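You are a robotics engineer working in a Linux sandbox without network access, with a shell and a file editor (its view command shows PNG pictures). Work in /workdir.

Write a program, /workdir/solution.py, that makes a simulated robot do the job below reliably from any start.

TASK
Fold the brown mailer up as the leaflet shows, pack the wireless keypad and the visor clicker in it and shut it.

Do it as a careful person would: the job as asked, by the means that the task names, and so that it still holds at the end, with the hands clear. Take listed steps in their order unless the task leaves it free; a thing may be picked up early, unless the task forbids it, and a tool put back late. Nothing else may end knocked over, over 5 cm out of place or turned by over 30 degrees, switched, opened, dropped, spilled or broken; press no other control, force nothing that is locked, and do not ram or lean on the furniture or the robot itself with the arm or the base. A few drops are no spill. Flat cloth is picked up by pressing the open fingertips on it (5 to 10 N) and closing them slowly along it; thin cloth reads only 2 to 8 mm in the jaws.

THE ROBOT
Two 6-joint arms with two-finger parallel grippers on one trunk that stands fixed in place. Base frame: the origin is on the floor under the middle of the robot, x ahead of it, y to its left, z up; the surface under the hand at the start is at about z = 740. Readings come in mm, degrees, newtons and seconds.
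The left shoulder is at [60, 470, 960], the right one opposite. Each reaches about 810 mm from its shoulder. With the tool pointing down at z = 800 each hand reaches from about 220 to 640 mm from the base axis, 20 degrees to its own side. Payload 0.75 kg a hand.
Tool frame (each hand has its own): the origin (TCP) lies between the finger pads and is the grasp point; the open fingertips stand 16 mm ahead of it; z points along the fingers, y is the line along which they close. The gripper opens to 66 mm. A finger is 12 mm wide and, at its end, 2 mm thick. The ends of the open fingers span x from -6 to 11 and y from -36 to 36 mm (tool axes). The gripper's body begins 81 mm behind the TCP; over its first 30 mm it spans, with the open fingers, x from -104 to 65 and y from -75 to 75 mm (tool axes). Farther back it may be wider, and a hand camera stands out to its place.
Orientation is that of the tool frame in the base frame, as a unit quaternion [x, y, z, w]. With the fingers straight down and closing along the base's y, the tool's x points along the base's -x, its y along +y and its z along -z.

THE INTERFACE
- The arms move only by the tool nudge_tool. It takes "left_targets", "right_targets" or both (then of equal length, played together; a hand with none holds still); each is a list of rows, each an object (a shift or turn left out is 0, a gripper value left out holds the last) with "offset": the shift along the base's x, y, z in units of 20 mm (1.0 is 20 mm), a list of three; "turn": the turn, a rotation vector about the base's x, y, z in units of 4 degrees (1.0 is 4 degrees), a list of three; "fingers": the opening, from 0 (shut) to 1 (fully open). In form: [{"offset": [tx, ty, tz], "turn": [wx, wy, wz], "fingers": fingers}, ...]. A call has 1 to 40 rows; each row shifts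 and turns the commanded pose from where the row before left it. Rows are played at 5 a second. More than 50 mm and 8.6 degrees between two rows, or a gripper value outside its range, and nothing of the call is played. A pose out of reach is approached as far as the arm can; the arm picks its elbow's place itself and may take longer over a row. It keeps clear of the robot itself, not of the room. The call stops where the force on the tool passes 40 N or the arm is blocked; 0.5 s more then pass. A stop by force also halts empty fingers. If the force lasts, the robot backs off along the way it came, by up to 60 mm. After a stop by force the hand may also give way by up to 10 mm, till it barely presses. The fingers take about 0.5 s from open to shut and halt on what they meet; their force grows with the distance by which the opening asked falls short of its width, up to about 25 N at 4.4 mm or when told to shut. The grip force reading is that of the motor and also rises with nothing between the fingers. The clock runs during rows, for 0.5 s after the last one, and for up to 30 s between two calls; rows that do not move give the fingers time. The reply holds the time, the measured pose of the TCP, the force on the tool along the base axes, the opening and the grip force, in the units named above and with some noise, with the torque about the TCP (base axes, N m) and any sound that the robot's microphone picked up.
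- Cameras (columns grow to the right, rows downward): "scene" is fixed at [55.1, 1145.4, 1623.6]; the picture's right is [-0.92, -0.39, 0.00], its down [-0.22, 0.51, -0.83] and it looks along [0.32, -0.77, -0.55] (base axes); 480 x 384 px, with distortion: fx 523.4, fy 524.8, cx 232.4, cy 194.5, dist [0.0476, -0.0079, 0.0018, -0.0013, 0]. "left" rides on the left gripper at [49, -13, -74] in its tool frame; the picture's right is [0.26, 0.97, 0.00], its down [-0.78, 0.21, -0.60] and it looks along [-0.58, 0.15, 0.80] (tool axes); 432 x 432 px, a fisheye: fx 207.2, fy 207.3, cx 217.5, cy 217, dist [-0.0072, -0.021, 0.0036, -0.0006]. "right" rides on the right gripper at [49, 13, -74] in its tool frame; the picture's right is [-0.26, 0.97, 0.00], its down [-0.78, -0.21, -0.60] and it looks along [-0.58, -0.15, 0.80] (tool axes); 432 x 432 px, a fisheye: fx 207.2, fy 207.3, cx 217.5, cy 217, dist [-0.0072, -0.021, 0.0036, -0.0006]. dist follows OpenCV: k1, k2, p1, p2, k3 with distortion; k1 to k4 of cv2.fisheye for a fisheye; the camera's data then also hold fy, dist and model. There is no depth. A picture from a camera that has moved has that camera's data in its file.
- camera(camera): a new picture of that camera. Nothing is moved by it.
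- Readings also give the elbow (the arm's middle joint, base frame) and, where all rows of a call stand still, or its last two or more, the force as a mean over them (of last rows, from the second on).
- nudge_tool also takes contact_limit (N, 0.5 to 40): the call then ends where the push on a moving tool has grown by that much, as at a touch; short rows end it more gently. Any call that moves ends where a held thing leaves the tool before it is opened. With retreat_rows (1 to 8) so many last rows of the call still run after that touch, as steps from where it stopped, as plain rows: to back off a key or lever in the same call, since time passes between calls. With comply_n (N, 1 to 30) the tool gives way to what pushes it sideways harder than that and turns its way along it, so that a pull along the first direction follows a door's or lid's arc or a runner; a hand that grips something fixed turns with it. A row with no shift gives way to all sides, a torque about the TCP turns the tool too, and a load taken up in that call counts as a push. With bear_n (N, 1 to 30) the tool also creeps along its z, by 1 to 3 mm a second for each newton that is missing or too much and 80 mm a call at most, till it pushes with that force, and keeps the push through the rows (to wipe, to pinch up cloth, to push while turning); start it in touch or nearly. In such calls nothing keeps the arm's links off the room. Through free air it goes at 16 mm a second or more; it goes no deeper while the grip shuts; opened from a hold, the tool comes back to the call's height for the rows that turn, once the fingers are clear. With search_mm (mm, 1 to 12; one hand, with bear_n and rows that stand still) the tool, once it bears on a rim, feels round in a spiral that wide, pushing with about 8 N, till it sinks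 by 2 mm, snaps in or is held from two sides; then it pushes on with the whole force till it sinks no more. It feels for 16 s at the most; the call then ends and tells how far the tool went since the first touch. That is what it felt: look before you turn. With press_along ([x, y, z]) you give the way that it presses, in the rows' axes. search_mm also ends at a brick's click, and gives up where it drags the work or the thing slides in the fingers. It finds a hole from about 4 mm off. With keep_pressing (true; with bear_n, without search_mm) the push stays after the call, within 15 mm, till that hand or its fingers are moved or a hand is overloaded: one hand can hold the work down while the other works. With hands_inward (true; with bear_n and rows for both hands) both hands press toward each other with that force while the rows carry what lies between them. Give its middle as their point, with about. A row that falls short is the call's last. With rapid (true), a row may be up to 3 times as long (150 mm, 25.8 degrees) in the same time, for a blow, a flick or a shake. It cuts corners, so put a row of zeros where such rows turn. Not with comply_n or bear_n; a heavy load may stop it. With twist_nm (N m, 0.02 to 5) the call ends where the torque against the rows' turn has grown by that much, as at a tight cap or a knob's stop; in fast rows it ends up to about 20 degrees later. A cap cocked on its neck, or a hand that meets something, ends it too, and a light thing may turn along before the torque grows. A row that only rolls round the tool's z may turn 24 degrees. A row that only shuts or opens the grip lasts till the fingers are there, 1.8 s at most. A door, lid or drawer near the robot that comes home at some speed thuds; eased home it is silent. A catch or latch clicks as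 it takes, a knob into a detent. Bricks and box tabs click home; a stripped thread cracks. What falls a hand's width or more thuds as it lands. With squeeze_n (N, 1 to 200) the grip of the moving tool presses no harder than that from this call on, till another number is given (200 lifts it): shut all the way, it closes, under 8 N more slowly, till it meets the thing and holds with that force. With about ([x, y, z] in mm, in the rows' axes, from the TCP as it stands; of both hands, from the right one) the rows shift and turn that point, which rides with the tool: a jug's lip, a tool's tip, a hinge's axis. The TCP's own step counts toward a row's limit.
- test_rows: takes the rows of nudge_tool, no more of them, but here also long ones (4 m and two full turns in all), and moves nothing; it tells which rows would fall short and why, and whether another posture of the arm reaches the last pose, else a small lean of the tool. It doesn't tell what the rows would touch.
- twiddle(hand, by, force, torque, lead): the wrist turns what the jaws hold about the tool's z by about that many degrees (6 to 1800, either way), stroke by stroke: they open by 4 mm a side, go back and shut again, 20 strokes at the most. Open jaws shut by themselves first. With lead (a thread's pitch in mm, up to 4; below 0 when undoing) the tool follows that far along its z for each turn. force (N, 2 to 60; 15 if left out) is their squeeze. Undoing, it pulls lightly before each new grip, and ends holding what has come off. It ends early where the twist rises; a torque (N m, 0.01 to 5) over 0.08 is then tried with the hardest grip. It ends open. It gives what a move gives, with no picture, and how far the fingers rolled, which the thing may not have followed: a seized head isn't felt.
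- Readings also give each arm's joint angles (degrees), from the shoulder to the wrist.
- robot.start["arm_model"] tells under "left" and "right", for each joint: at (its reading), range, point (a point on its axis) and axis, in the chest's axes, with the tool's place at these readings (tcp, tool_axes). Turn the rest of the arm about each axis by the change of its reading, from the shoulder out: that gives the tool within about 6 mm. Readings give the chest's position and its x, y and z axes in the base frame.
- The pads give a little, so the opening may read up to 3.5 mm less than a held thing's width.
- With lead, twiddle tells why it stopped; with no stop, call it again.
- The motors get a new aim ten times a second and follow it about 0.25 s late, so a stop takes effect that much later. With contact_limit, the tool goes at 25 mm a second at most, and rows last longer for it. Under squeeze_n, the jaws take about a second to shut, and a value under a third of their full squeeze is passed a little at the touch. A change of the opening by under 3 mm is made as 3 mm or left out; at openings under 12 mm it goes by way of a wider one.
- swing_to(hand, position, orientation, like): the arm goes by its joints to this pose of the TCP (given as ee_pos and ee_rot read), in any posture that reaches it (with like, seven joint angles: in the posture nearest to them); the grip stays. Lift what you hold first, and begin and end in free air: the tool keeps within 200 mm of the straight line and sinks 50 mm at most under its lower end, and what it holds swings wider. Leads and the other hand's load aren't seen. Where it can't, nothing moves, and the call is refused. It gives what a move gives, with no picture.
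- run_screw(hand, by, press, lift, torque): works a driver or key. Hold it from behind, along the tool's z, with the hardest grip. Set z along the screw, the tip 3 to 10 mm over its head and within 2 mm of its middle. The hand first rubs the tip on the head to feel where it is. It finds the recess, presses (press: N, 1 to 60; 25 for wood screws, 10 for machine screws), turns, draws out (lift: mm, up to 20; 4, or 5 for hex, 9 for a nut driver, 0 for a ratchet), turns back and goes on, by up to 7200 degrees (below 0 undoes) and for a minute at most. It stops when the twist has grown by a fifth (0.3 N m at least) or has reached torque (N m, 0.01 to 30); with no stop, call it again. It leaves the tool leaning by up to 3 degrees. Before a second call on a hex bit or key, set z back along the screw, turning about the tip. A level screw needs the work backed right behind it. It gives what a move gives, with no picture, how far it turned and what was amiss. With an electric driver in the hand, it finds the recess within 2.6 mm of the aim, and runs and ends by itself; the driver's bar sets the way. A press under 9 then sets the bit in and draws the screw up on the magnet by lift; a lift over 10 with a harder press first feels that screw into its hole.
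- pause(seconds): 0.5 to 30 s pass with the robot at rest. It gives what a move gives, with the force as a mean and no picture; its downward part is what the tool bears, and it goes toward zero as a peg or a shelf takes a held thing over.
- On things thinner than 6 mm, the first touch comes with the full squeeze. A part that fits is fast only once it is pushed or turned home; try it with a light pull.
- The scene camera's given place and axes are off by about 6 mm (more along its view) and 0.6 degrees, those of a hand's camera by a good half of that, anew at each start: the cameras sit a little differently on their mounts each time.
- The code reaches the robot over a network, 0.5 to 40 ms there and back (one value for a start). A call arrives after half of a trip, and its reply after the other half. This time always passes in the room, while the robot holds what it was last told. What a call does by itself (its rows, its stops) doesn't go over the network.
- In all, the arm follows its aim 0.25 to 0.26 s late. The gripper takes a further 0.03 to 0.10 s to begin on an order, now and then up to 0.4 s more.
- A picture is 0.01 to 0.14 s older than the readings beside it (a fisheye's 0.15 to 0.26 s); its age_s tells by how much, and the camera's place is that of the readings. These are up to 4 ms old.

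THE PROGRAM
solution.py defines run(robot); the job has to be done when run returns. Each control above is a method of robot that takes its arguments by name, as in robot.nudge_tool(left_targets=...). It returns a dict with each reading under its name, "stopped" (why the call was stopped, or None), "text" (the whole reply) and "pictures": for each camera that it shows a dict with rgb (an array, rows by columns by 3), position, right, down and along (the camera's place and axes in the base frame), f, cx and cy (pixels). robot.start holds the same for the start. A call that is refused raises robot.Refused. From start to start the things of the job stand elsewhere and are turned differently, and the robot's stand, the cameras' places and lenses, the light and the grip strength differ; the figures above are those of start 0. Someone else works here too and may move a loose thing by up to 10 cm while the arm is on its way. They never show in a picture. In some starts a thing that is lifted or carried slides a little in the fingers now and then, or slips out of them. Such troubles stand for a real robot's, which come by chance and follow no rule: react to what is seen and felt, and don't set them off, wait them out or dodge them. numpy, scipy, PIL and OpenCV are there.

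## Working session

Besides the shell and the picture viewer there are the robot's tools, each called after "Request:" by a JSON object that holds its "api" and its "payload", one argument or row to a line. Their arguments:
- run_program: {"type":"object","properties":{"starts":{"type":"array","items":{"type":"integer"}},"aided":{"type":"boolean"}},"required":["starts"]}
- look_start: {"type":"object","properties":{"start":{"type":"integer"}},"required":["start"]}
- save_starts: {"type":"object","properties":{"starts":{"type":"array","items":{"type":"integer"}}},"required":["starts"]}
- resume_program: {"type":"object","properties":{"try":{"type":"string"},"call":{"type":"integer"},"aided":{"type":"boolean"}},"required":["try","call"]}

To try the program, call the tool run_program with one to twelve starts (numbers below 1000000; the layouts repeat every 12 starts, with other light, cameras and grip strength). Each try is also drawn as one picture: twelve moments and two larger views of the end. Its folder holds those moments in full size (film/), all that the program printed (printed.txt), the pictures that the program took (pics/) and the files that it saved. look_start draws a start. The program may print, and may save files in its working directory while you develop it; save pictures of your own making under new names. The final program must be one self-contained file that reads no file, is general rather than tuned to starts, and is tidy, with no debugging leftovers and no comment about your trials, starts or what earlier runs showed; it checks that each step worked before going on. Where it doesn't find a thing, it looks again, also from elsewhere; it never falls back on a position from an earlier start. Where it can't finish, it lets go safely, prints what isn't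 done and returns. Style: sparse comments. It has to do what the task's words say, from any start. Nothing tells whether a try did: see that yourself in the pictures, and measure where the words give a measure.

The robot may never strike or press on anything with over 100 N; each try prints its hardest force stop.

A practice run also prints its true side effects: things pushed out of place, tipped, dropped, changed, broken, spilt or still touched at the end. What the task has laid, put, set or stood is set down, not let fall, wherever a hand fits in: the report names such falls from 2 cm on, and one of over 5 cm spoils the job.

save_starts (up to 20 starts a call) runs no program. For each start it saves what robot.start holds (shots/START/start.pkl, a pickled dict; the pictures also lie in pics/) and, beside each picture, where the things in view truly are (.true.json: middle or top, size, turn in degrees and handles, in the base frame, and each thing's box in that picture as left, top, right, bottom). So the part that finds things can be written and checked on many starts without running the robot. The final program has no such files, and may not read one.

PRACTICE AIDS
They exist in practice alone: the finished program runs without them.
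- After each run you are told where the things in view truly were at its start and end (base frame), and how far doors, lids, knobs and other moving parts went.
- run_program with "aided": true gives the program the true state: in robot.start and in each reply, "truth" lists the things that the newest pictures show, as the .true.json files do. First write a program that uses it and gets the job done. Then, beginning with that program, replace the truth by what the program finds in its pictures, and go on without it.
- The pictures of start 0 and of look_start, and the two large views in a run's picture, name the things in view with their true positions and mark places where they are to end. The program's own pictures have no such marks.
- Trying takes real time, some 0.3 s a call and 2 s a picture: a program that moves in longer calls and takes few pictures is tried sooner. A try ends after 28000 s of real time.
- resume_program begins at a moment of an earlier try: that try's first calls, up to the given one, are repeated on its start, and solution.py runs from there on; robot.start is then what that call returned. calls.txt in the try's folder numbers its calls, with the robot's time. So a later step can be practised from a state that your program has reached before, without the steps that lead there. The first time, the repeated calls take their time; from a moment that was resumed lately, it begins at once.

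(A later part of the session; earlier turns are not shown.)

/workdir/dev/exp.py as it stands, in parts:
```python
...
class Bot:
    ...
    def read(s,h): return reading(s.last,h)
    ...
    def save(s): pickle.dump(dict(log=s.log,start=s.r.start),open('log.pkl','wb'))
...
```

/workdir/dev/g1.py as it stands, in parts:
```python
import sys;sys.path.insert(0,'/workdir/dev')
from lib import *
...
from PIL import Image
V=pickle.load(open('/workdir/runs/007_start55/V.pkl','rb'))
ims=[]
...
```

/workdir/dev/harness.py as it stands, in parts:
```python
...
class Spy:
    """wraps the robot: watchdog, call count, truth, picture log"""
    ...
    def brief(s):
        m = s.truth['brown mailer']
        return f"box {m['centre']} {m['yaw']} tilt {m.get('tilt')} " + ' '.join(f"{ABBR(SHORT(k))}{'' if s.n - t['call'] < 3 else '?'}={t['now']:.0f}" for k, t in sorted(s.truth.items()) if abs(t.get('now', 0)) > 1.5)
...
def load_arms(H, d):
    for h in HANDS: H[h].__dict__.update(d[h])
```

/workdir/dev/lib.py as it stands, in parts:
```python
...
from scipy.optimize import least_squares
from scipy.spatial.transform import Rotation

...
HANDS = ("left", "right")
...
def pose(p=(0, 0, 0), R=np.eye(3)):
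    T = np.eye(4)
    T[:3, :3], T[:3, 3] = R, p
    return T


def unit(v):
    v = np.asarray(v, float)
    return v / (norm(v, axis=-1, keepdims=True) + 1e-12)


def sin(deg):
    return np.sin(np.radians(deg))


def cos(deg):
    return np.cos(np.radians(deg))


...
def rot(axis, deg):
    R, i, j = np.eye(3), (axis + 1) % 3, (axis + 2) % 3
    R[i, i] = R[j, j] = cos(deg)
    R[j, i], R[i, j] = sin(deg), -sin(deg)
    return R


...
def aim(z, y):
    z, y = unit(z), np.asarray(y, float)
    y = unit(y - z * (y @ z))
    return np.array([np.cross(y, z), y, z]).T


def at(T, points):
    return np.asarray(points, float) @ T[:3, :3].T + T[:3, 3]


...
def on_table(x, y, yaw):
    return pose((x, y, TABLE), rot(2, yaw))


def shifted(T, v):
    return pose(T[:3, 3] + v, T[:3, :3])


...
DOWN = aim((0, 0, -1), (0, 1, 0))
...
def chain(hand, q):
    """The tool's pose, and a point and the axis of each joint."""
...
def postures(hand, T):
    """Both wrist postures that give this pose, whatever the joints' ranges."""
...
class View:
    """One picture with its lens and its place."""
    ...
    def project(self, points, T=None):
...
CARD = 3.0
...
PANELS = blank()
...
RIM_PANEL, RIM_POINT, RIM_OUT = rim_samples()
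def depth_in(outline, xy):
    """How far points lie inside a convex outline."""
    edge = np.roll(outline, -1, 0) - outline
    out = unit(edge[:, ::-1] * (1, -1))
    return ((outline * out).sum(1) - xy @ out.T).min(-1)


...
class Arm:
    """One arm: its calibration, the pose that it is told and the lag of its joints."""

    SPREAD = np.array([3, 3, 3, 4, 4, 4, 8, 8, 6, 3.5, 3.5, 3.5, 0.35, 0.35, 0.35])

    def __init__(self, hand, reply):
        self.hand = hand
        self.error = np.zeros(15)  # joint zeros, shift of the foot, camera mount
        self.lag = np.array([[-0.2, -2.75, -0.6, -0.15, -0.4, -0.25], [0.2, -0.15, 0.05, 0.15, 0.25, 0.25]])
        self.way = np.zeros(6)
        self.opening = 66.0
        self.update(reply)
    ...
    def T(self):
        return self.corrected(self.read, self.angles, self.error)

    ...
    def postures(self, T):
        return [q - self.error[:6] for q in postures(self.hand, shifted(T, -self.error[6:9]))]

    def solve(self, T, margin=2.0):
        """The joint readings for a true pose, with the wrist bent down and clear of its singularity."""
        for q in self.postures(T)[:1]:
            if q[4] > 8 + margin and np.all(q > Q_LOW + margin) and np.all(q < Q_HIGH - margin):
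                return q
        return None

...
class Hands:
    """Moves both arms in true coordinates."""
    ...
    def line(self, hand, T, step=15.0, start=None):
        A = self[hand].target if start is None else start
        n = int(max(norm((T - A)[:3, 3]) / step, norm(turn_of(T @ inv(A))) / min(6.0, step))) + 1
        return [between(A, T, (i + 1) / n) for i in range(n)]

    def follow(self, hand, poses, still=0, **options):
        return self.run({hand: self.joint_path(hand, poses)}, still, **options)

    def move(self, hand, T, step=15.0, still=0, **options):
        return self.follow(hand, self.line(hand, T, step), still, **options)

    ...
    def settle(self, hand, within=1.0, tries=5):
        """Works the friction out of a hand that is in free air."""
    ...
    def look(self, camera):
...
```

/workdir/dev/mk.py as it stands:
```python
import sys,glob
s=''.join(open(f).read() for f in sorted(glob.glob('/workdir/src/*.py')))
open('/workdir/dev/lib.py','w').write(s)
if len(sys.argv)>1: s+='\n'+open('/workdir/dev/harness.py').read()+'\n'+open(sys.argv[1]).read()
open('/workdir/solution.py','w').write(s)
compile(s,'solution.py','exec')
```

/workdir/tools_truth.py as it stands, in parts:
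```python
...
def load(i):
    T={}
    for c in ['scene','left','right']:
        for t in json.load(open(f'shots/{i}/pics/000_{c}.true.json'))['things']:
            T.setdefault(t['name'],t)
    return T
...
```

View /workdir/v/g1.png

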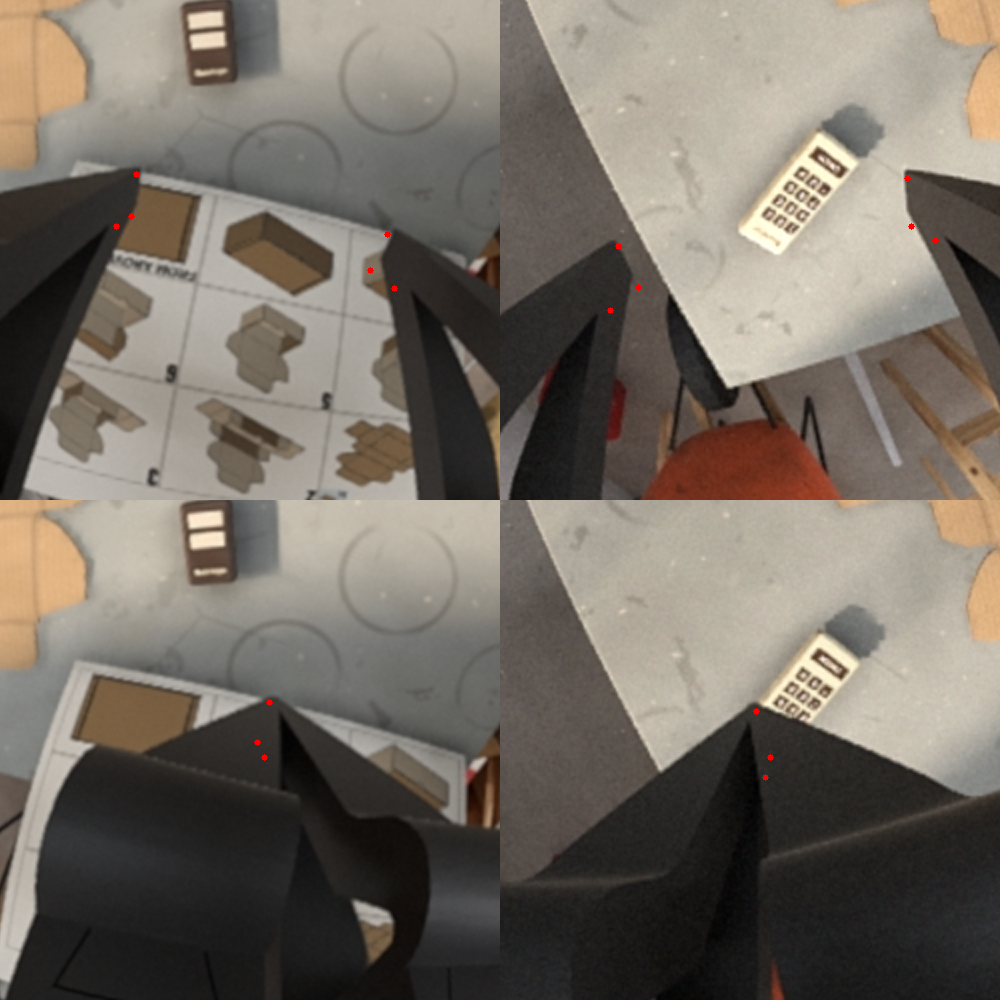

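```bash
cd /workdir && cat > dev/g2.py <<'E'
import sys;sys.path.insert(0,'/workdir/dev')
from lib import *
import pickle
from PIL import Image
V=pickle.load(open('/workdir/runs/007_start55/V.pkl','rb'))
ims=[]
for tag,h,w,lens,Tc,Tt in V:
    if tag!='shape': continue
    v=View(lens);v.T=Tc
    # virtual pinhole looking at the hand
    c=at(Tt,(0,0,-60));z=unit(c-Tc[:3,3]);R=aim(z,(0,0,-1));d=norm(c-Tc[:3,3])
    g=np.stack(np.meshgrid(np.arange(500)-250,np.arange(500)-250),-1)*.6
    P=c+g[...,:1]*R[:,0]+g[...,1:]*R[:,1]
    u=v.project(P).astype(np.float32)
    im=cv2.remap(v.rgb,u[...,0],u[...,1],cv2.INTER_CUBIC)
    im=(255*(im/255.)**.6).astype(np.uint8)
    def pr(p):
        q=(at(Tt,p)-Tc[:3,3])@R;return tuple(int(a) for a in q[:2]/q[2]*d/.6+250)
    for zz in (16,0,-20,-40,-60,-81,-111): cv2.circle(im,pr((0,0,zz)),2,(255,0,0),-1)
    cv2.line(im,pr((0,0,0)),pr((30,0,0)),(255,0,0));cv2.line(im,pr((0,0,0)),pr((0,30,0)),(0,255,0))
    cv2.putText(im,str(h),(5,20),0,.7,(255,255,0),2)
    ims.append(im)
print(len(ims))
while len(ims)%3: ims.append(ims[0]*0)
Image.fromarray(np.vstack([np.hstack(ims[i:i+3]) for i in range(0,len(ims),3)])).save('v/g2.png')
E
python3 dev/g2.py
```

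```text
11
```

View /workdir/v/g2.png

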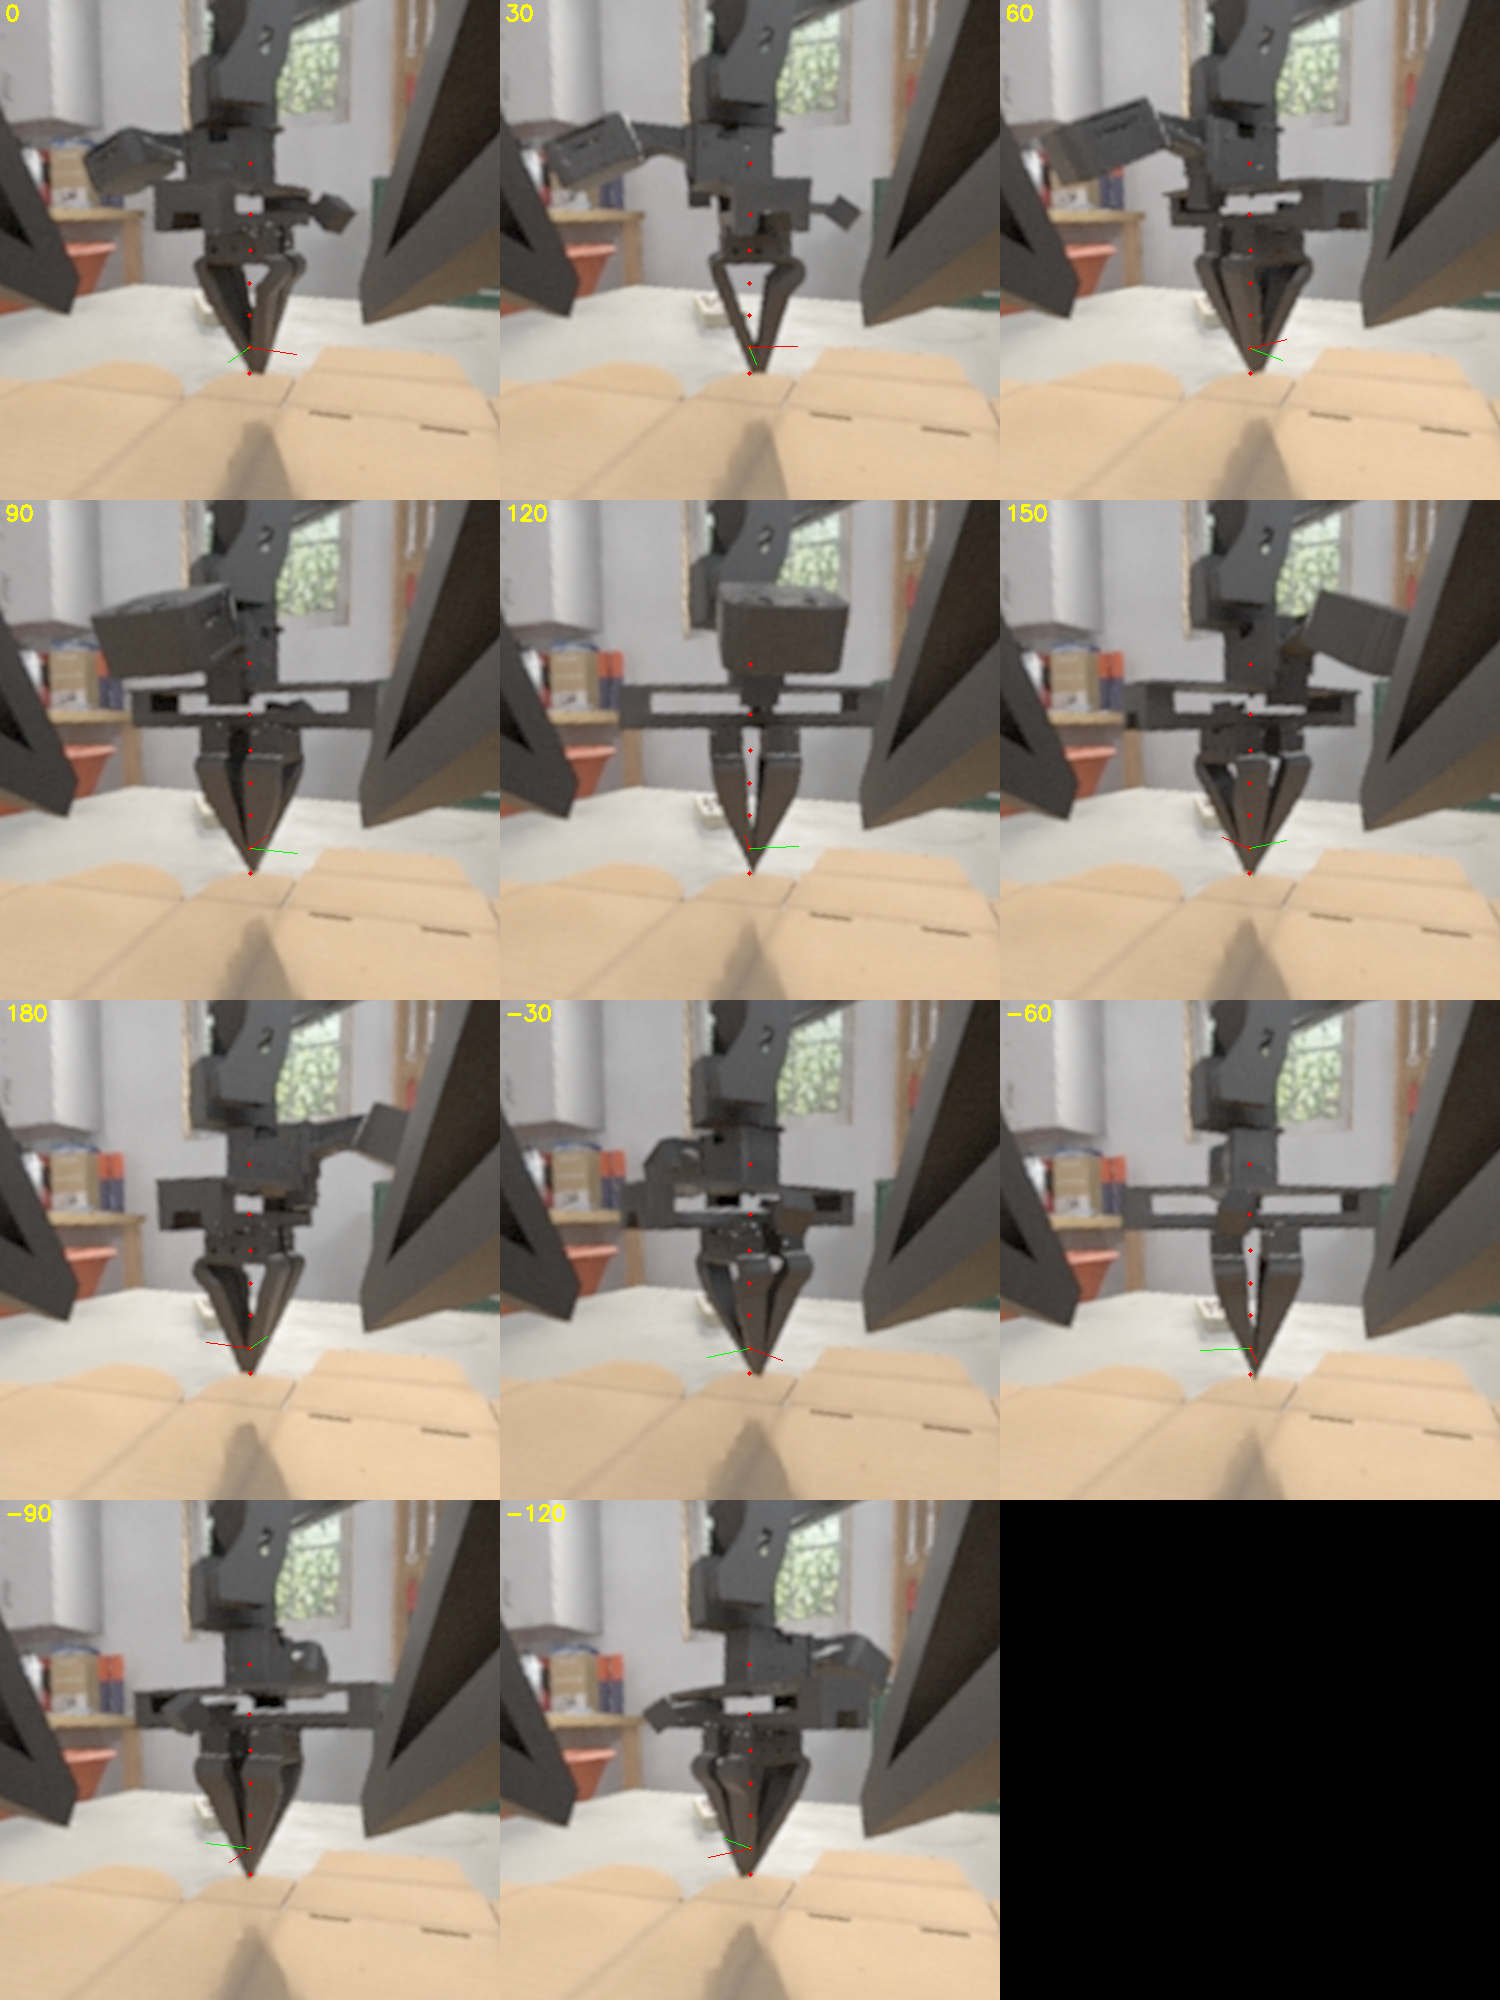

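```bash
cd /workdir
sed -i 's/SPREAD = np.array(\[3, 3, 3, 4, 4, 4, 8, 8, 6, 3.5, 3.5, 3.5,/SPREAD = np.array([3, 3, 3, 4, 4, 4, 8, 8, 6, 3.5, 3.5, 8,/' src/d_arms.py
sed -i 's/^from scipy.spatial.transform import Rotation/from scipy.spatial import ConvexHull\nfrom scipy.spatial.transform import Rotation/' src/a_geom.py
cat > src/f_shape.py <<'E'


# ------------------------------------------------------- the hand's shape

class Solid:
    """A convex body, from slices (z, x from, x to, y from, y to)."""

    def __init__(self, *slices, step=12.0):
        corners = np.array([[(a, c, z), (b, c, z), (b, d, z), (a, d, z)] for z, a, b, c, d in slices], float)
        self.corners = corners
        self.planes = np.unique(ConvexHull(corners.reshape(-1, 3)).equations.round(3), axis=0)
        edges = [*zip(corners.reshape(-1, 3), np.roll(corners, 1, 1).reshape(-1, 3)),
                 *zip(corners[:-1].reshape(-1, 3), corners[1:].reshape(-1, 3))]
        self.points = np.unique(np.vstack([np.linspace(a, b, int(norm(b - a) / step) + 2) for a, b in edges]), axis=0)

    def distance(self, points):
        return (points @ self.planes[:, :3].T + self.planes[:, 3]).max(-1)


FINGER = Solid((16, -1.5, 6.5, 0, 2), (0, -6, 11, 0, 8.5), (-25, -15.5, 21, 0, 18), (-52, -26, 31.5, 1, 26),
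               (-73, -17, 25, 3, 25), step=6.0)
BODY = [Solid((-72, -14, 25, -76, 76), (-101, -14, 25, -76, 76)),
        Solid((-72, 25, 62, -24, 24), (-83, 25, 67, -24, 24), (-93, 25, 60, -24, 24)),
        Solid((-80, -37, 20, -20, 20), (-135, -37, 20, -22, 22), (-230, -30, 30, -32, 32)),
        Solid((-98, -112, -106, -23, 23), (-120, -123, -37, -23, 23), (-143, -78, -37, -23, 23))]
TIP = np.array([2.5, 0, 16])


def parts(T, opening):
    """The hand's solids with their poses; the two fingers come first."""
    return [(FINGER, T @ pose((0, s * opening / 2, 0), np.diag([1.0, s, 1]))) for s in (1, -1)] + [(b, T) for b in BODY]


def surface(solids):
    return np.vstack([at(T, solid.points) for solid, T in solids])


def distance(solids, points):
    return np.min([solid.distance((points - T[:3, 3]) @ T[:3, :3]) for solid, T in solids], 0)


def gap_between(A, B):
    return min(distance(A, surface(B)).min(), distance(B, surface(A)).min())


def card_samples(step=6.0):
    rows = {}
    for k, (name, (_, _, _, outline)) in enumerate(PANELS.items()):
        low, high = outline.min(0), outline.max(0)
        grid = np.stack(np.meshgrid(*[np.arange(a + 3, b, step) for a, b in zip(low, high)]), -1).reshape(-1, 2)
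        xy = np.vstack([grid[depth_in(outline, grid) > 2], outline, RIM_POINT[RIM_PANEL == k, :2]])
        rows[name] = np.c_[xy, np.full(len(xy), CARD / 2)]
    return rows


CARD_POINTS = card_samples()


def card_gaps(solids, frames):
    """The gap from the solids to each panel."""
    return {name: distance(solids, at(frames[name], P)).min() - CARD / 2 for name, P in CARD_POINTS.items()}
E
cat >> dev/harness.py <<'E'
def snap(R, H, tag, cams=('scene',)):
    from PIL import Image
    for c in cams:
        v = H.look(c); Image.fromarray(v.rgb).save(f's_{R.n:03d}_{tag}_{c}.png')
    print(f'[{R.n}] {tag}:', R.brief())
def state(H, M, h, tip=TIP):
    a = H[h]; Mi = inv(M)
    return f"{h[0]} tip {at(Mi @ a.T, tip)} aim {at(Mi @ a.target, tip)} F {Mi[:3,:3] @ a.force} w {a.width}"
LOG = []
def log(H):
    LOG.append({h: dict(told=H[h].told, read=H[h].read, q=H[h].angles, F=H[h].force, Mo=H.reply[h + '_moment']) for h in HANDS})
def place_tool(M, point, R, tip=TIP): return M @ pose(np.asarray(point, float) - R @ tip, R)
def lean(tilt, toward, roll=0):
    """tool pointing `tilt` off the vertical toward azimuth `toward`; roll 0: D405 on top, fingers closing across"""
    return rot(2, toward) @ rot(1, -tilt) @ DOWN @ rot(2, roll)
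E
cat > dev/e2.py <<'E'
def run(robot):
    R=Spy(robot);H=Hands(R);C=pickle.load(open('/workdir/dev/cal55.pkl','rb'));load_arms(H,C['arms']);M=on_table(*C['place'])
    snap(R,H,'start')
    RL=lean(35,0)
    H['left'].opening=0
    TL=place_tool(M,(-55,15,60),RL)
    H.run({'left':H.arc('left',H['left'].solve(TL))})
    H.move('left',place_tool(M,(-55,15,12),RL));H.settle('left');print(state(H,M,'left'));log(H)
    for z in (7,4,2,0,-4,-8,-12,-17):
        H.move('left',place_tool(M,(-55,15,z),RL),still=2);print(state(H,M,'left'));log(H)
    snap(R,H,'held')
    # right hand hooks the front wall
    RR=lean(12,90,90);tip=np.array([2.5,33,16.])
    if (RR@tip)[1]>(RR@TIP)[1]: tip[1]*=-1
    print('tool x in mailer',RR[:,0],tip)
    H.run({'right':H.arc('right',H['right'].solve(place_tool(M,(45,-124,60),RR,tip)))})
    H.move('right',place_tool(M,(45,-124,8),RR,tip));H.settle('right');print(state(H,M,'right',tip));log(H)
    for z in (4,2,0,-2):
        H.move('right',place_tool(M,(45,-124,z),RR,tip),still=2);print(state(H,M,'right',tip));log(H)
    for y in (-120,-118,-116,-114):
        H.move('right',place_tool(M,(45,y,-2),RR,tip),still=2);print(state(H,M,'right',tip));log(H)
    snap(R,H,'edge',('scene','right','left'))
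    def arc(a,r): return place_tool(M,(45,-56.5-r*cos(a)-1*sin(a),1.5+r*sin(a)-1*cos(a)),RR,tip)
    last=0
    for a,r in ((10,57),(20,56),(40,54),(60,52),(90,50)):
        H.follow('right',[arc(b,r) for b in np.linspace(last,a,5)[1:]],still=2);last=a;print(state(H,M,'right',tip));log(H)
        snap(R,H,f'a{a}')
    for top in (90,110,130):
        H.follow('right',[arc(b,50) for b in np.linspace(last,top,8)],still=2);print(state(H,M,'right',tip));log(H)
        snap(R,H,f'up{top}')
        H.follow('right',[arc(b,50) for b in np.linspace(top,45,8)],still=2);last=45;print(state(H,M,'right',tip));log(H)
        snap(R,H,f'back{top}')
    pickle.dump(LOG,open('log.pkl','wb'))
E
cat > dev/t3.py <<'E'
import sys;sys.path.insert(0,'/workdir/dev')
exec(open('/workdir/dev/lib.py').read());exec(open('/workdir/dev/harness.py').read())
M=on_table(311.5,5.5,-84.7)
RL=lean(35,0);TL=place_tool(M,(-55,15,3),RL);print(RL,postures('left',TL)[0])
for roll in (90,-90):
  RR=lean(12,90,roll);tip=np.array([2.5,33,16.])
  if (RR@tip)[1]>(RR@TIP)[1]: tip[1]*=-1
  for a in (0,45,90,130):
    r=55;T=place_tool(M,(45,-56.5-r*cos(a),1.5+r*sin(a)),RR,tip)
    print(roll,RR[:,0],a,postures('right',T)[0],gap_between(parts(TL,0),parts(T,66)),surface(parts(T,66))[:,0].min())
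E
python3 dev/mk.py dev/e2.py && python3 dev/t3.py
```

```text
[[-0.8  0.   0.6]
 [ 0.   1.   0. ]
 [-0.6  0.  -0.8]] [  48.9   34.3  113.    81.4   19.8 -111.5]
90 [-1.  0. -0.] 0 [ 72.4  35.5  98.9 -16.6  42.1 169.1] 47.37053365761465 136.45283996182775
90 [-1.  0. -0.] 45 [ 70.5  31.6  96.7 -14.8  47.6 164.8] 44.2455751160529 152.4930956165112
90 [-1.  0. -0.] 90 [ 66.1  32.5  91.2 -13.5  51.2 158.8] 12.18532984969044 191.21769836197973
90 [-1.  0. -0.] 130 [ 62.4  36.8  86.1 -12.9  51.3 154.7] 10.047420709512707 226.4198707878353
-90 [ 1. -0. -0.] 0 [ 72.6  36.1  97.7 -16.4  42.7 -10.9] 40.02753549730676 137.00706348650652
-90 [ 1. -0. -0.] 45 [ 70.7  32.2  95.4 -14.7  48.3 -15.1] 46.20910810720434 153.04731914119003
-90 [ 1. -0. -0.] 90 [ 66.4  33.2  89.9 -13.4  51.8 -21.1] 15.881555805912129 191.77192188665856
-90 [ 1. -0. -0.] 130 [ 62.7  37.5  84.8 -12.9  52.  -25.2] -14.887281313893823 226.97409431251407
```

```bash
cd /workdir && python3 -c "
from PIL import Image
a=[Image.open(f'shots/{i}/pics/000_scene.png').resize((960,768),Image.BICUBIC) for i in (55,11)]
im=Image.new('RGB',(1920,768));[im.paste(b,(960*i,0)) for i,b in enumerate(a)];im.save('v/a.png')"; ls shots/55 shots/55/pics runs/007_start55 runs/007_start55/film | head -60
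```

```text
runs/007_start55:
V.pkl
calls.txt
film
film.png
pics
printed.txt
solution.py

runs/007_start55/film:
00_0s.png
01_20s.png
02_32s.png
03_48s.png
04_66s.png
05_84s.png
06_92s.png
07_108s.png
08_125s.png
09_139s.png
10_160s.png
11_170s.png

shots/55:
pics
start.pkl

shots/55/pics:
000_left.json
000_left.png
000_left.true.json
000_right.json
000_right.png
000_right.true.json
000_scene.json
000_scene.png
000_scene.true.json
```

View /workdir/v/a.png

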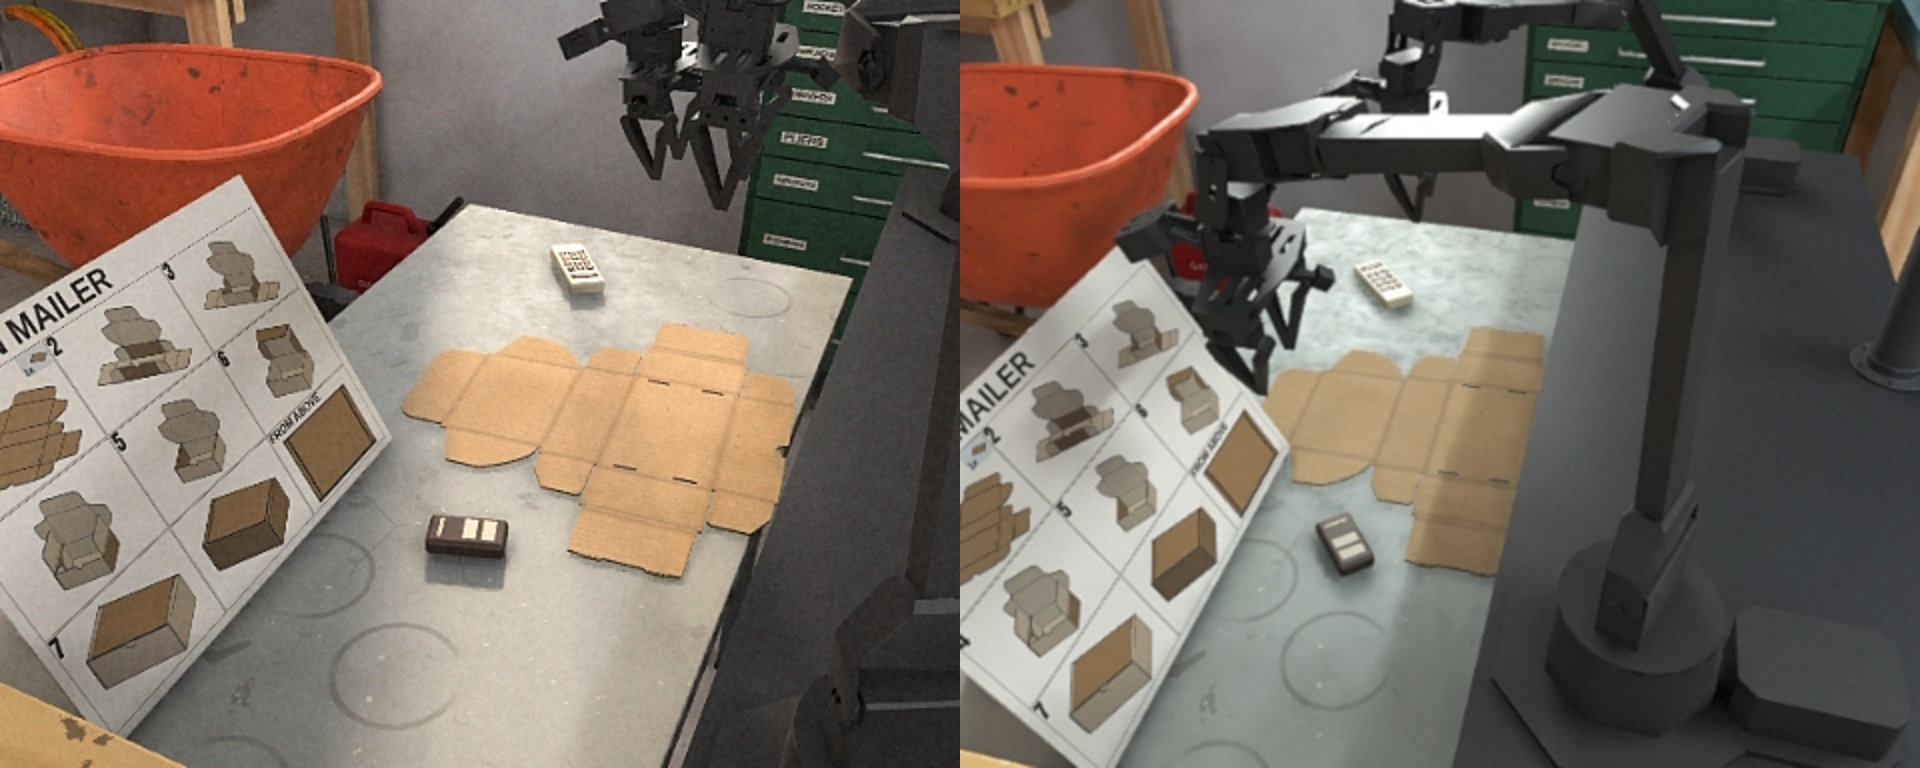

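```bash
cd /workdir && python3 - <<'E'
s=open('dev/e2.py').read()
s=s.replace("""    snap(R,H,'held')
""","""    snap(R,H,'held')
    G=M@inv(on_table(315,5,-84))
    for k in range(1,6):
        H.move('left',place_tool(M,(-55+7*k,15+12*k,-17),RL),step=5,still=2);print(state(H,M,'left'));log(H)
    snap(R,H,'dragged');M=G@R.M()
    H.move('left',shifted(H['left'].target,(0,0,45)))
    H.move('left',place_tool(M,(-55,15,20),RL))
    H.move('left',place_tool(M,(-55,15,-17),RL),step=5,still=2);print(state(H,M,'left'));log(H)
    snap(R,H,'held');M=G@R.M()
""")
s=s.replace("RR=lean(12,90,90)","RR=lean(12,90,-90)").replace("(45,","(55,").replace("(-55,15","(-65,15").replace("(-55+7","(-65+7")
open('dev/e2.py','w').write(s)
E
python3 dev/mk.py dev/e2.py
```

```text
(no output)
```

Request:
{"api": "resume_program", "payload": {
  "try": "007_start55",
  "call": 43,
  "aided": true
}}

```text
start 55: the program ran to its end; ended at 187 s after 69 calls; force stops 0; side effects: wj mailer is still touched; picture: runs/008_start55/film.png
truly, at the start (base frame, mm): brown mailer middle [315.0, 5.0, 741.0], turned -84.0 degrees; wireless keypad middle [530.0, -281.0, 749.0], turned -144.0 degrees; brown mailer inside top [319.0, 5.0, 743.0], turned -84.0 degrees; visor clicker middle [429.0, 254.0, 748.0], turned 108.0 degrees; brown mailer right back ear middle [411.0, -96.0, 741.0], turned to 0.0 degrees (shut 90.0, open 0.0); brown mailer right wall top middle [330.0, -148.0, 741.0], turned to 0.0 degrees (shut 90.0, open 0.0); brown mailer right inner wall middle [333.0, -181.0, 741.0], turned to 0.0 degrees (shut 90.0, open 0.0); brown mailer right outer wall middle [327.0, -114.0, 741.0], turned to -0.0 degrees (shut 90.0, open 0.0); brown mailer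 right lid wing middle [497.0, -77.0, 741.0], turned to 0.0 degrees (shut 90.0, open 0.0); brown mailer right front ear middle [240.0, -113.0, 741.0], turned to -0.0 degrees (shut 90.0, open 0.0); brown mailer back wall middle [401.0, 13.0, 741.0], turned to -0.0 degrees (shut 90.0, open 0.0); brown mailer lid middle [486.0, 22.0, 741.0], turned to -0.0 degrees (shut 90.0, open 0.0); brown mailer front wall middle [228.0, -4.0, 741.0], turned to 0.0 degrees (shut 90.0, open 0.0); brown mailer left outer wall middle [303.0, 123.0, 741.0], turned to -0.0 degrees (shut 90.0, open 0.0); brown mailer left front ear middle [219.0, 105.0, 741.0], turned to -0.0 degrees (shut 90.0, open 0.0); brown mailer left wall top middle [300.0, 157.0, 741.0], turned to 0.0 degrees (shut 90.0, open 0.0)
truly, at the end (base frame, mm): brown mailer middle [388.0, -41.0, 741.0], turned -86.0 degrees; wireless keypad middle [530.0, -281.0, 749.0], turned -144.0 degrees; brown mailer inside top [392.0, -41.0, 743.0], turned -86.0 degrees; visor clicker middle [429.0, 254.0, 748.0], turned 108.0 degrees; brown mailer left outer wall middle [379.0, 77.0, 741.0], turned to 0.0 degrees (shut 90.0, open 0.0); brown mailer front wall middle [301.0, -48.0, 742.0], turned to 0.2 degrees (shut 90.0, open 0.0); brown mailer right front ear middle [310.0, -157.0, 742.0], turned to -0.0 degrees (shut 90.0, open 0.0); brown mailer left wall top middle [377.0, 111.0, 742.0], turned to 0.0 degrees (shut 90.0, open 0.0); brown mailer left back ear middle [465.0, 74.0, 742.0], turned to 0.1 degrees (shut 90.0, open 0.0); brown mailer back wall middle [475.0, -35.0, 742.0], turned to 0.0 degrees (shut 90.0, open 0.0); brown mailer left front ear middle [294.0, 62.0, 742.0], turned to 0.2 degrees (shut 90.0,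 open 0.0); brown mailer right outer wall middle [396.0, -160.0, 742.0], turned to 0.5 degrees (shut 90.0, open 0.0); brown mailer left inner wall middle [374.0, 144.0, 742.0], turned to -0.0 degrees (shut 90.0, open 0.0); brown mailer right wall top middle [399.0, -194.0, 742.0], turned to -0.1 degrees (shut 90.0, open 0.0); brown mailer right inner wall middle [401.0, -227.0, 742.0], turned to 0.0 degrees (shut 90.0, open 0.0); brown mailer left lid wing middle [553.0, 70.0, 742.0], turned to 0.0 degrees (shut 90.0, open 0.0)
truly, parts that move: brown mailer right back ear turns from 90 (shut) to 0 (open) degrees: 0 at the start, 0 to 0.4 on the way, 0.4 at the end; brown mailer right wall top turns from 90 (shut) to 0 (open) degrees: 0 at the start, -0.1 to 0 on the way, -0.1 at the end; brown mailer right inner wall turns from 90 (shut) to 0 (open) degrees: 0 at the start, 0 to 0 on the way, 0 at the end; brown mailer right outer wall turns from 90 (shut) to 0 (open) degrees: -0 at the start, -0 to 0.5 on the way, 0.5 at the end; brown mailer right lid wing turns from 90 (shut) to 0 (open) degrees: 0 at the start, 0 to 0 on the way, 0 at the end; brown mailer right front ear turns from 90 (shut) to 0 (open) degrees: -0 at the start, -0 to -0 on the way, -0 at the end; brown mailer back wall turns from 90 (shut) to 0 (open) degrees: -0 at the start, -0 to -0 on the way, 0 at the end; brown mailer lid turns from 90 (shut) to 0 (open) degrees: -0 at the start, -0 to -0 on the way, -0 at the end
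6] w 0.0
l tip [-17.4  73.7   7.1] aim [-30.  75. -17.] F [ -8.6 -12.2  23.3] w 0.0
[24] dragged: box [375.0, -38.0, 741.0] -85.0 tilt 0 
l tip [-55.7  19.9   7. ] aim [-65.  15. -17.] F [-11.6  -7.6  23.6] w 0.0
[28] held: box [383.0, -40.0, 741.0] -86.0 tilt 0 
tool x in mailer [ 1. -0. -0.] [ 2.5 33.  16. ]
r tip [  54.5 -123.7    9.1] aim [  55. -124.    8.] F [-2.7  1.2 -0.2] w 66.1
r tip [  54.4 -123.8    4. ] aim [  55. -124.    4.] F [ 1.5 -0.8  2.6] w 66.1
r tip [  54.3 -123.9    2.8] aim [  55. -124.    2.] F [ 0.9 -0.4  2.9] w 66.1
r tip [  54.4 -123.7    1.2] aim [  55. -124.   -0.] F [ 2.7 -1.6  5.8] w 66.1
r tip [  54.3 -123.6    1.2] aim [  55. -124.   -2.] F [ 4.2 -2.6 12.4] w 66.1
r tip [  54.4 -123.7    1.2] aim [  55. -120.   -2.] F [ 5.6 -6.3  8.8] w 66.1
r tip [  54.1 -122.8    1.3] aim [  55. -118.   -2.] F [ 8.4 -9.4  9.3] w 66.1
r tip [  53.9 -122.2    1.2] aim [  55. -116.   -2.] F [  8.  -10.3   9.6] w 66.1
r tip [  53.3 -121.     1.2] aim [  55. -114.   -2.] F [  8.6 -10.4   9.6] w 66.1
[47] edge: box [384.0, -42.0, 741.0] -86.0 tilt 0 
r tip [  54.8 -113.9   10.8] aim [  55.  -112.8   10.4] F [-0.1 -0.7 -4.6] w 66.1
[49] a10: box [385.0, -42.0, 741.0] -86.0 tilt 0 
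r tip [  55.3 -111.    21.6] aim [  55.  -109.5   19.7] F [ 0.5 -0.2 -4.6] w 66.1
[51] a20: box [385.0, -42.0, 741.0] -86.0 tilt 0 
r tip [  55.  -100.5   36.2] aim [ 55.  -98.5  35.4] F [ 1.2 -0.4 -4.6] w 66.1
[53] a40: box [385.0, -42.0, 741.0] -86.0 tilt 0 
r tip [ 55.8 -85.   46.9] aim [ 55.  -83.4  46. ] F [ 0.7 -0.8 -3.8] w 66.1
[55] a60: box [385.0, -42.0, 741.0] -86.0 tilt 0 
r tip [ 55.5 -59.9  49.6] aim [ 55.  -57.5  51.5] F [ 5.6 -4.6  1.1] w 66.1
[57] a90: box [385.0, -42.0, 741.0] -86.0 tilt 0 
r tip [ 55.1 -59.3  49.8] aim [ 55.  -57.5  51.5] F [ 5.5 -4.1  0.8] w 66.1
[59] up90: box [385.0, -42.0, 741.0] -86.0 tilt 0 
r tip [ 55.4 -93.   36. ] aim [ 55.  -92.6  36.1] F [-1.6  1.4  2.2] w 66.1
[61] back90: box [385.0, -42.0, 741.0] -86.0 tilt 0 
r tip [ 55.5 -41.   48.2] aim [ 55.  -40.3  48.8] F [ 6.5 -5.4  1. ] w 66.1
[63] up110: box [385.0, -42.0, 741.0] -86.0 tilt 0 
r tip [ 54.3 -91.6  35.2] aim [ 55.  -92.6  36.1] F [-1.6  1.4  2.2] w 66.1
[65] back110: box [385.0, -42.0, 741.0] -86.0 tilt 0 
r tip [ 52.3 -28.8  43.7] aim [ 55.  -25.1  40.4] F [ 12.1 -11.8   6.1] w 66.1
[67] up130: box [388.0, -41.0, 741.0] -86.0 tilt 0 
r tip [ 53.7 -92.3  35. ] aim [ 55.  -92.6  36.1] F [-1.7  1.2  2.2] w 66.1
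[69] back130: box [388.0, -41.0, 741.0] -86.0 tilt 0
```

```bash
cd /workdir && head -22 runs/008_start55/printed.txt && cat > dev/t4.py <<'E'
import sys;sys.path.insert(0,'/workdir/dev')
from lib import *
import pickle
np.set_printoptions(precision=2,suppress=True,linewidth=200)
L=pickle.load(open('/workdir/runs/008_start55/log.pkl','rb'))
for h,rng in (('left',range(0,15)),('right',range(15,len(L)))):
  for i in rng:
    e=L[i][h];qc=postures(h,e['told'])[0];q=postures(h,e['read'])[0];T,P,A=chain(h,q)
    tau=-(np.cross(A,(T[:3,3]-P)/1000)@e['F']+A@np.array(e['Mo']))
    print(h[0],qc-q,tau,e['F'])
E
python3 dev/t4.py
```

```text
[1] start: box [315.0, 5.0, 741.0] -84.0 tilt 0 
l tip [-66.   14.3  11.4] aim [-65.  15.  12.] F [-0.4 -0.6 -1.6] w 0.0
l tip [-65.6  14.3   7.5] aim [-65.  15.   7.] F [-3.7 -2.5  3.4] w 0.0
l tip [-64.3  15.1   7.3] aim [-65.  15.   4.] F [-5.6 -3.2  7.5] w 0.0
l tip [-63.6  15.5   7.5] aim [-65.  15.   2.] F [-6.2 -4.1 10.2] w 0.0
l tip [-62.7  16.3   7.2] aim [-65.  15.   0.] F [-7.2 -4.9 11.6] w 0.0
l tip [-61.   17.    7.1] aim [-65.  15.  -4.] F [-9.1 -5.4 16.7] w 0.0
l tip [-59.1  18.2   7.1] aim [-65.  15.  -8.] F [-10.1  -6.6  19.6] w 0.0
l tip [-56.8  19.8   7.1] aim [-65.  15. -12.] F [-11.2  -8.1  23.6] w 0.0
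l tip [-54.8  21.1   7.1] aim [-65.  15. -17.] F [-13.   -8.8  28.2] w 0.0
[18] held: box [322.0, -5.0, 741.0] -84.0 tilt 0 
l tip [-46.1  28.4   7. ] aim [-58.  27. -17.] F [-11.6 -11.5  26.8] w 0.0
l tip [-38.2  38.5   7.2] aim [-51.  39. -17.] F [-10.2 -12.3  26.2] w 0.0
l tip [-30.5  50.1   7.1] aim [-44.  51. -17.] F [-10.  -12.6  25.4] w 0.0
l tip [-24.3  61.7   7. ] aim [-37.  63. -17.] F [ -8.7 -12.4  23.6] w 0.0
l tip [-17.4  73.7   7.1] aim [-30.  75. -17.] F [ -8.6 -12.2  23.3] w 0.0
[24] dragged: box [375.0, -38.0, 741.0] -85.0 tilt 0 
l tip [-55.7  19.9   7. ] aim [-65.  15. -17.] F [-11.6  -7.6  23.6] w 0.0
[28] held: box [383.0, -40.0, 741.0] -86.0 tilt 0 
tool x in mailer [ 1. -0. -0.] [ 2.5 33.  16. ]
r tip [  54.5 -123.7    9.1] aim [  55. -124.    8.] F [-2.7  1.2 -0.2] w 66.1
r tip [  54.4 -123.8    4. ] aim [  55. -124.    4.] F [ 1.5 -0.8  2.6] w 66.1
l [-0.08 -1.42 -0.01  1.21 -0.   -1.14] [ 0.01 -0.84 -0.64  0.05  0.21 -0.04] [-0.6  0.3 -1.6]
l [-0.09 -0.11 -0.44  0.86 -0.19 -0.76] [-0.3   0.72 -0.99  0.19 -0.54  0.05] [-2.8   3.47  3.43]
l [-0.07  0.18 -0.38  0.86 -0.25 -0.83] [-0.13  2.2  -0.8   0.11 -0.68 -0.  ] [-3.75  5.23  7.48]
l [-0.04  0.45 -0.41  0.82 -0.37 -0.75] [-0.32  3.28 -0.52  0.08 -0.9   0.01] [-4.65  5.81 10.15]
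l [-0.09  0.64 -0.25  1.51 -0.25 -1.51] [-0.42  3.7  -0.67  0.14 -0.99  0.03] [-5.5   6.71 11.61]
l [-0.06  1.08 -0.29  1.2  -0.42 -1.3 ] [-0.18  5.71 -0.16  0.05 -1.19  0.01] [-6.22  8.58 16.67]
l [-0.11  1.52 -0.21  1.26 -0.34 -1.5 ] [-0.43  6.86  0.01  0.02 -1.41  0.01] [-7.54  9.4  19.64]
l [-0.09  1.91 -0.02  1.45 -0.4  -1.81] [-0.77  8.4   0.3  -0.01 -1.74 -0.  ] [-9.13 10.35 23.63]
l [-0.04  2.48 -0.05  1.14 -0.54 -1.26] [-0.58 10.25  0.75 -0.08 -1.92 -0.01] [-10.01  12.11  28.16]
l [-0.71  2.4  -0.41 -1.31 -0.41  0.79] [-2.01  9.83  0.46 -0.14 -2.5  -0.07] [-12.56  10.47  26.77]
l [-0.86  2.31 -0.19 -0.35 -0.66 -0.3 ] [-2.63  9.97  0.81 -0.3  -2.7  -0.11] [-13.16   9.04  26.18]
l [-0.99  2.18 -0.03 -0.32 -0.55 -0.56] [-2.76  9.89  0.87 -0.4  -2.66 -0.14] [-13.43   8.76  25.37]
l [-0.89  2.12  0.03  0.08 -0.87 -0.82] [-3.03  9.49  1.05 -0.46 -2.55 -0.1 ] [-13.2    7.49  23.62]
l [-0.93  2.08  0.01 -0.06 -0.72 -0.63] [-2.94  9.61  1.26 -0.57 -2.46 -0.12] [-12.97   7.42  23.29]
l [ 0.23  1.89  0.41  0.91 -1.44 -1.04] [-0.25  9.95  1.65 -0.37 -1.85 -0.02] [-8.48 10.96 23.55]
r [-0.02 -1.12 -0.41  0.09  0.16 -0.06] [-0.23  0.34  1.04  0.11  0.43  0.03] [ 1.   2.8 -0.2]
r [-0.05 -0.25 -0.31 -0.06 -0.27  0.04] [ 0.17  0.58 -0.35 -0.05 -0.55 -0.05] [-0.74 -1.53  2.63]
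r [-0.07 -0.15 -0.29 -0.08 -0.39  0.06] [ 0.15  0.87  0.03 -0.01 -0.37 -0.04] [-0.39 -0.96  2.9 ]
r [-0.05 -0.09 -0.3  -0.08 -0.44  0.07] [ 0.02  1.64 -0.26 -0.06 -0.7   0.07] [-1.44 -2.74  5.75]
r [-0.11  0.15 -0.24 -0.01 -0.79  0.1 ] [ 0.07  3.98  0.26 -0.03 -1.14  0.08] [-2.31 -4.34 12.43]
r [-0.58  0.45 -1.22  0.09  0.36 -0.49] [-0.99  2.07 -1.56 -0.41 -1.39  0.06] [-6.01 -5.99  8.82]
r [-0.76  0.25 -0.79 -0.11 -0.38 -0.23] [-1.58  1.72 -2.87 -0.63 -1.83  0.15] [-8.87 -8.93  9.32]
r [-0.94  0.33 -0.96 -0.07 -0.3  -0.21] [-1.93  1.74 -2.91 -0.77 -1.86  0.1 ] [-9.77 -8.62  9.55]
r [-1.07  0.3  -0.93 -0.07 -0.32 -0.33] [-1.82  1.66 -3.13 -0.83 -1.96  0.09] [-9.85 -9.23  9.58]
r [-0.2  -2.18 -1.01  0.07  0.69 -0.41] [-0.37 -1.88 -0.99 -0.17  0.14  0.03] [-0.75  0.01 -4.6 ]
r [-0.15 -1.89 -1.16 -0.19  0.61 -0.08] [-0.03 -1.95 -1.14 -0.08  0.03  0.03] [-0.19 -0.53 -4.64]
r [-0.22 -2.03 -1.16 -0.12  0.69 -0.43] [ 0.16 -2.03 -1.4  -0.12 -0.1  -0.02] [-0.29 -1.21 -4.58]
r [-0.21 -2.02 -1.14  0.11  0.47 -0.53] [-0.08 -1.89 -1.38 -0.2  -0.24 -0.02] [-0.79 -0.79 -3.82]
r [-0.29 -0.19 -1.26  0.18  0.83 -0.69] [ 0.03 -0.35 -2.22 -0.22 -1.17 -0.02] [-4.3  -5.9   1.11]
r [-0.27 -0.25 -1.08  0.14  0.73 -0.62] [ 0.15 -0.48 -2.19 -0.11 -1.13  0.03] [-3.79 -5.78  0.76]
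r [ 0.09  0.02 -0.5  -0.01  0.25 -0.02] [ 0.15  1.15  1.18  0.17  0.22 -0.01] [1.32 1.63 2.2 ]
r [-0.07 -0.41 -0.51 -0.2   0.02  0.14] [ 0.06 -0.42 -2.48 -0.14 -1.25  0.04] [-5.02 -6.83  1.  ]
r [ 0.16 -0.31 -0.07 -0.04  0.17 -0.06] [ 0.11  1.16  1.2   0.14  0.24 -0.01] [1.3  1.72 2.2 ]
r [-0.63  0.22 -0.8  -0.29 -0.46  1.77] [-0.9   1.44 -3.44 -0.03 -1.96  0.47] [-11.03 -12.76   6.08]
r [ 0.04 -0.36 -0.03 -0.02  0.18  0.05] [ 0.06  1.16  1.18  0.07  0.25 -0.04] [1.1  1.72 2.18]
```

```bash
cd /workdir && cat > dev/e3.py <<'E'
def touch(H,h,way=(0,0,-1),most=16,tip=TIP):
    a=H[h];way=np.array(way,float);T0=a.target
    for i in range(1,most+1):
        H.follow(h,[shifted(T0,i*way)])
        if (at(a.target,tip)-at(a.T,tip))@way>1.6: break
    return (at(a.T,tip)-at(T0,tip))@way
def push(H,h,F,tip=TIP,K=np.array([3,3.7,3.3,1.,2.,1.])):
    a=H[h];q=a.q;T,P,A=chain(h,q);tau=np.cross(A,(at(T,tip)-P)/1000)@np.array(F,float)
    H.run({h:[q+tau/K]},2)
def run(robot):
    R=Spy(robot);H=Hands(R);C=pickle.load(open('/workdir/dev/cal55.pkl','rb'));load_arms(H,C['arms']);M=on_table(*C['place'])
    G=M@inv(on_table(315,5,-84))
    RL=lean(35,0)
    H['left'].opening=0
    TL=place_tool(M,(-65,15,60),RL)
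    H.run({'left':H.arc('left',H['left'].solve(TL))})
    H.move('left',place_tool(M,(-65,15,12),RL));H.settle('left');print(touch(H,'left'),state(H,M,'left'));log(H)
    push(H,'left',(0,0,-12));print(state(H,M,'left'))
    H.move('left',shifted(H['left'].target,(65,-35,0)),step=5,still=2);print(state(H,M,'left'));log(H)
    push(H,'left',(0,0,-15));print(state(H,M,'left'))
    snap(R,H,'held');M=G@R.M()
    RR=lean(12,90,-90);tip=np.array([2.5,33,16.])
    H.run({'right':H.arc('right',H['right'].solve(place_tool(M,(55,-124,60),RR,tip)))})
    H.move('right',place_tool(M,(55,-124,6),RR,tip));H.settle('right');print(touch(H,'right',tip=tip),state(H,M,'right',tip));log(H)
    z0=at(inv(M)@H['right'].T,tip)[2]
    for y in (-124,-121,-118,-116,-114,-112):
        H.move('right',place_tool(M,(55,y,z0+.3),RR,tip),still=2);print(state(H,M,'right',tip));log(H)
    snap(R,H,'edge',('scene','right','left'))
    def arc(a,r): return place_tool(M,(55,-56.5-r*cos(a)-1*sin(a),z0+1.3+r*sin(a)-1*cos(a)),RR,tip)
    last=0
    for a,r in ((5,56),(10,56),(20,56),(40,54),(60,52),(90,50)):
        H.follow('right',[arc(b,r) for b in np.linspace(last,a,5)[1:]],still=2);last=a;print(state(H,M,'right',tip));log(H)
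        snap(R,H,f'a{a}')
    for top in (90,110,130):
        H.follow('right',[arc(b,50) for b in np.linspace(last,top,8)],still=2);print(state(H,M,'right',tip));log(H)
        snap(R,H,f'up{top}')
        H.follow('right',[arc(b,50) for b in np.linspace(top,40,8)],still=2);last=40;print(state(H,M,'right',tip));log(H)
        snap(R,H,f'back{top}')
    R.pause(seconds=30);snap(R,H,'later')
    pickle.dump(LOG,open('log.pkl','wb'))
E
python3 dev/mk.py dev/e3.py
```

```text
(no output)
```

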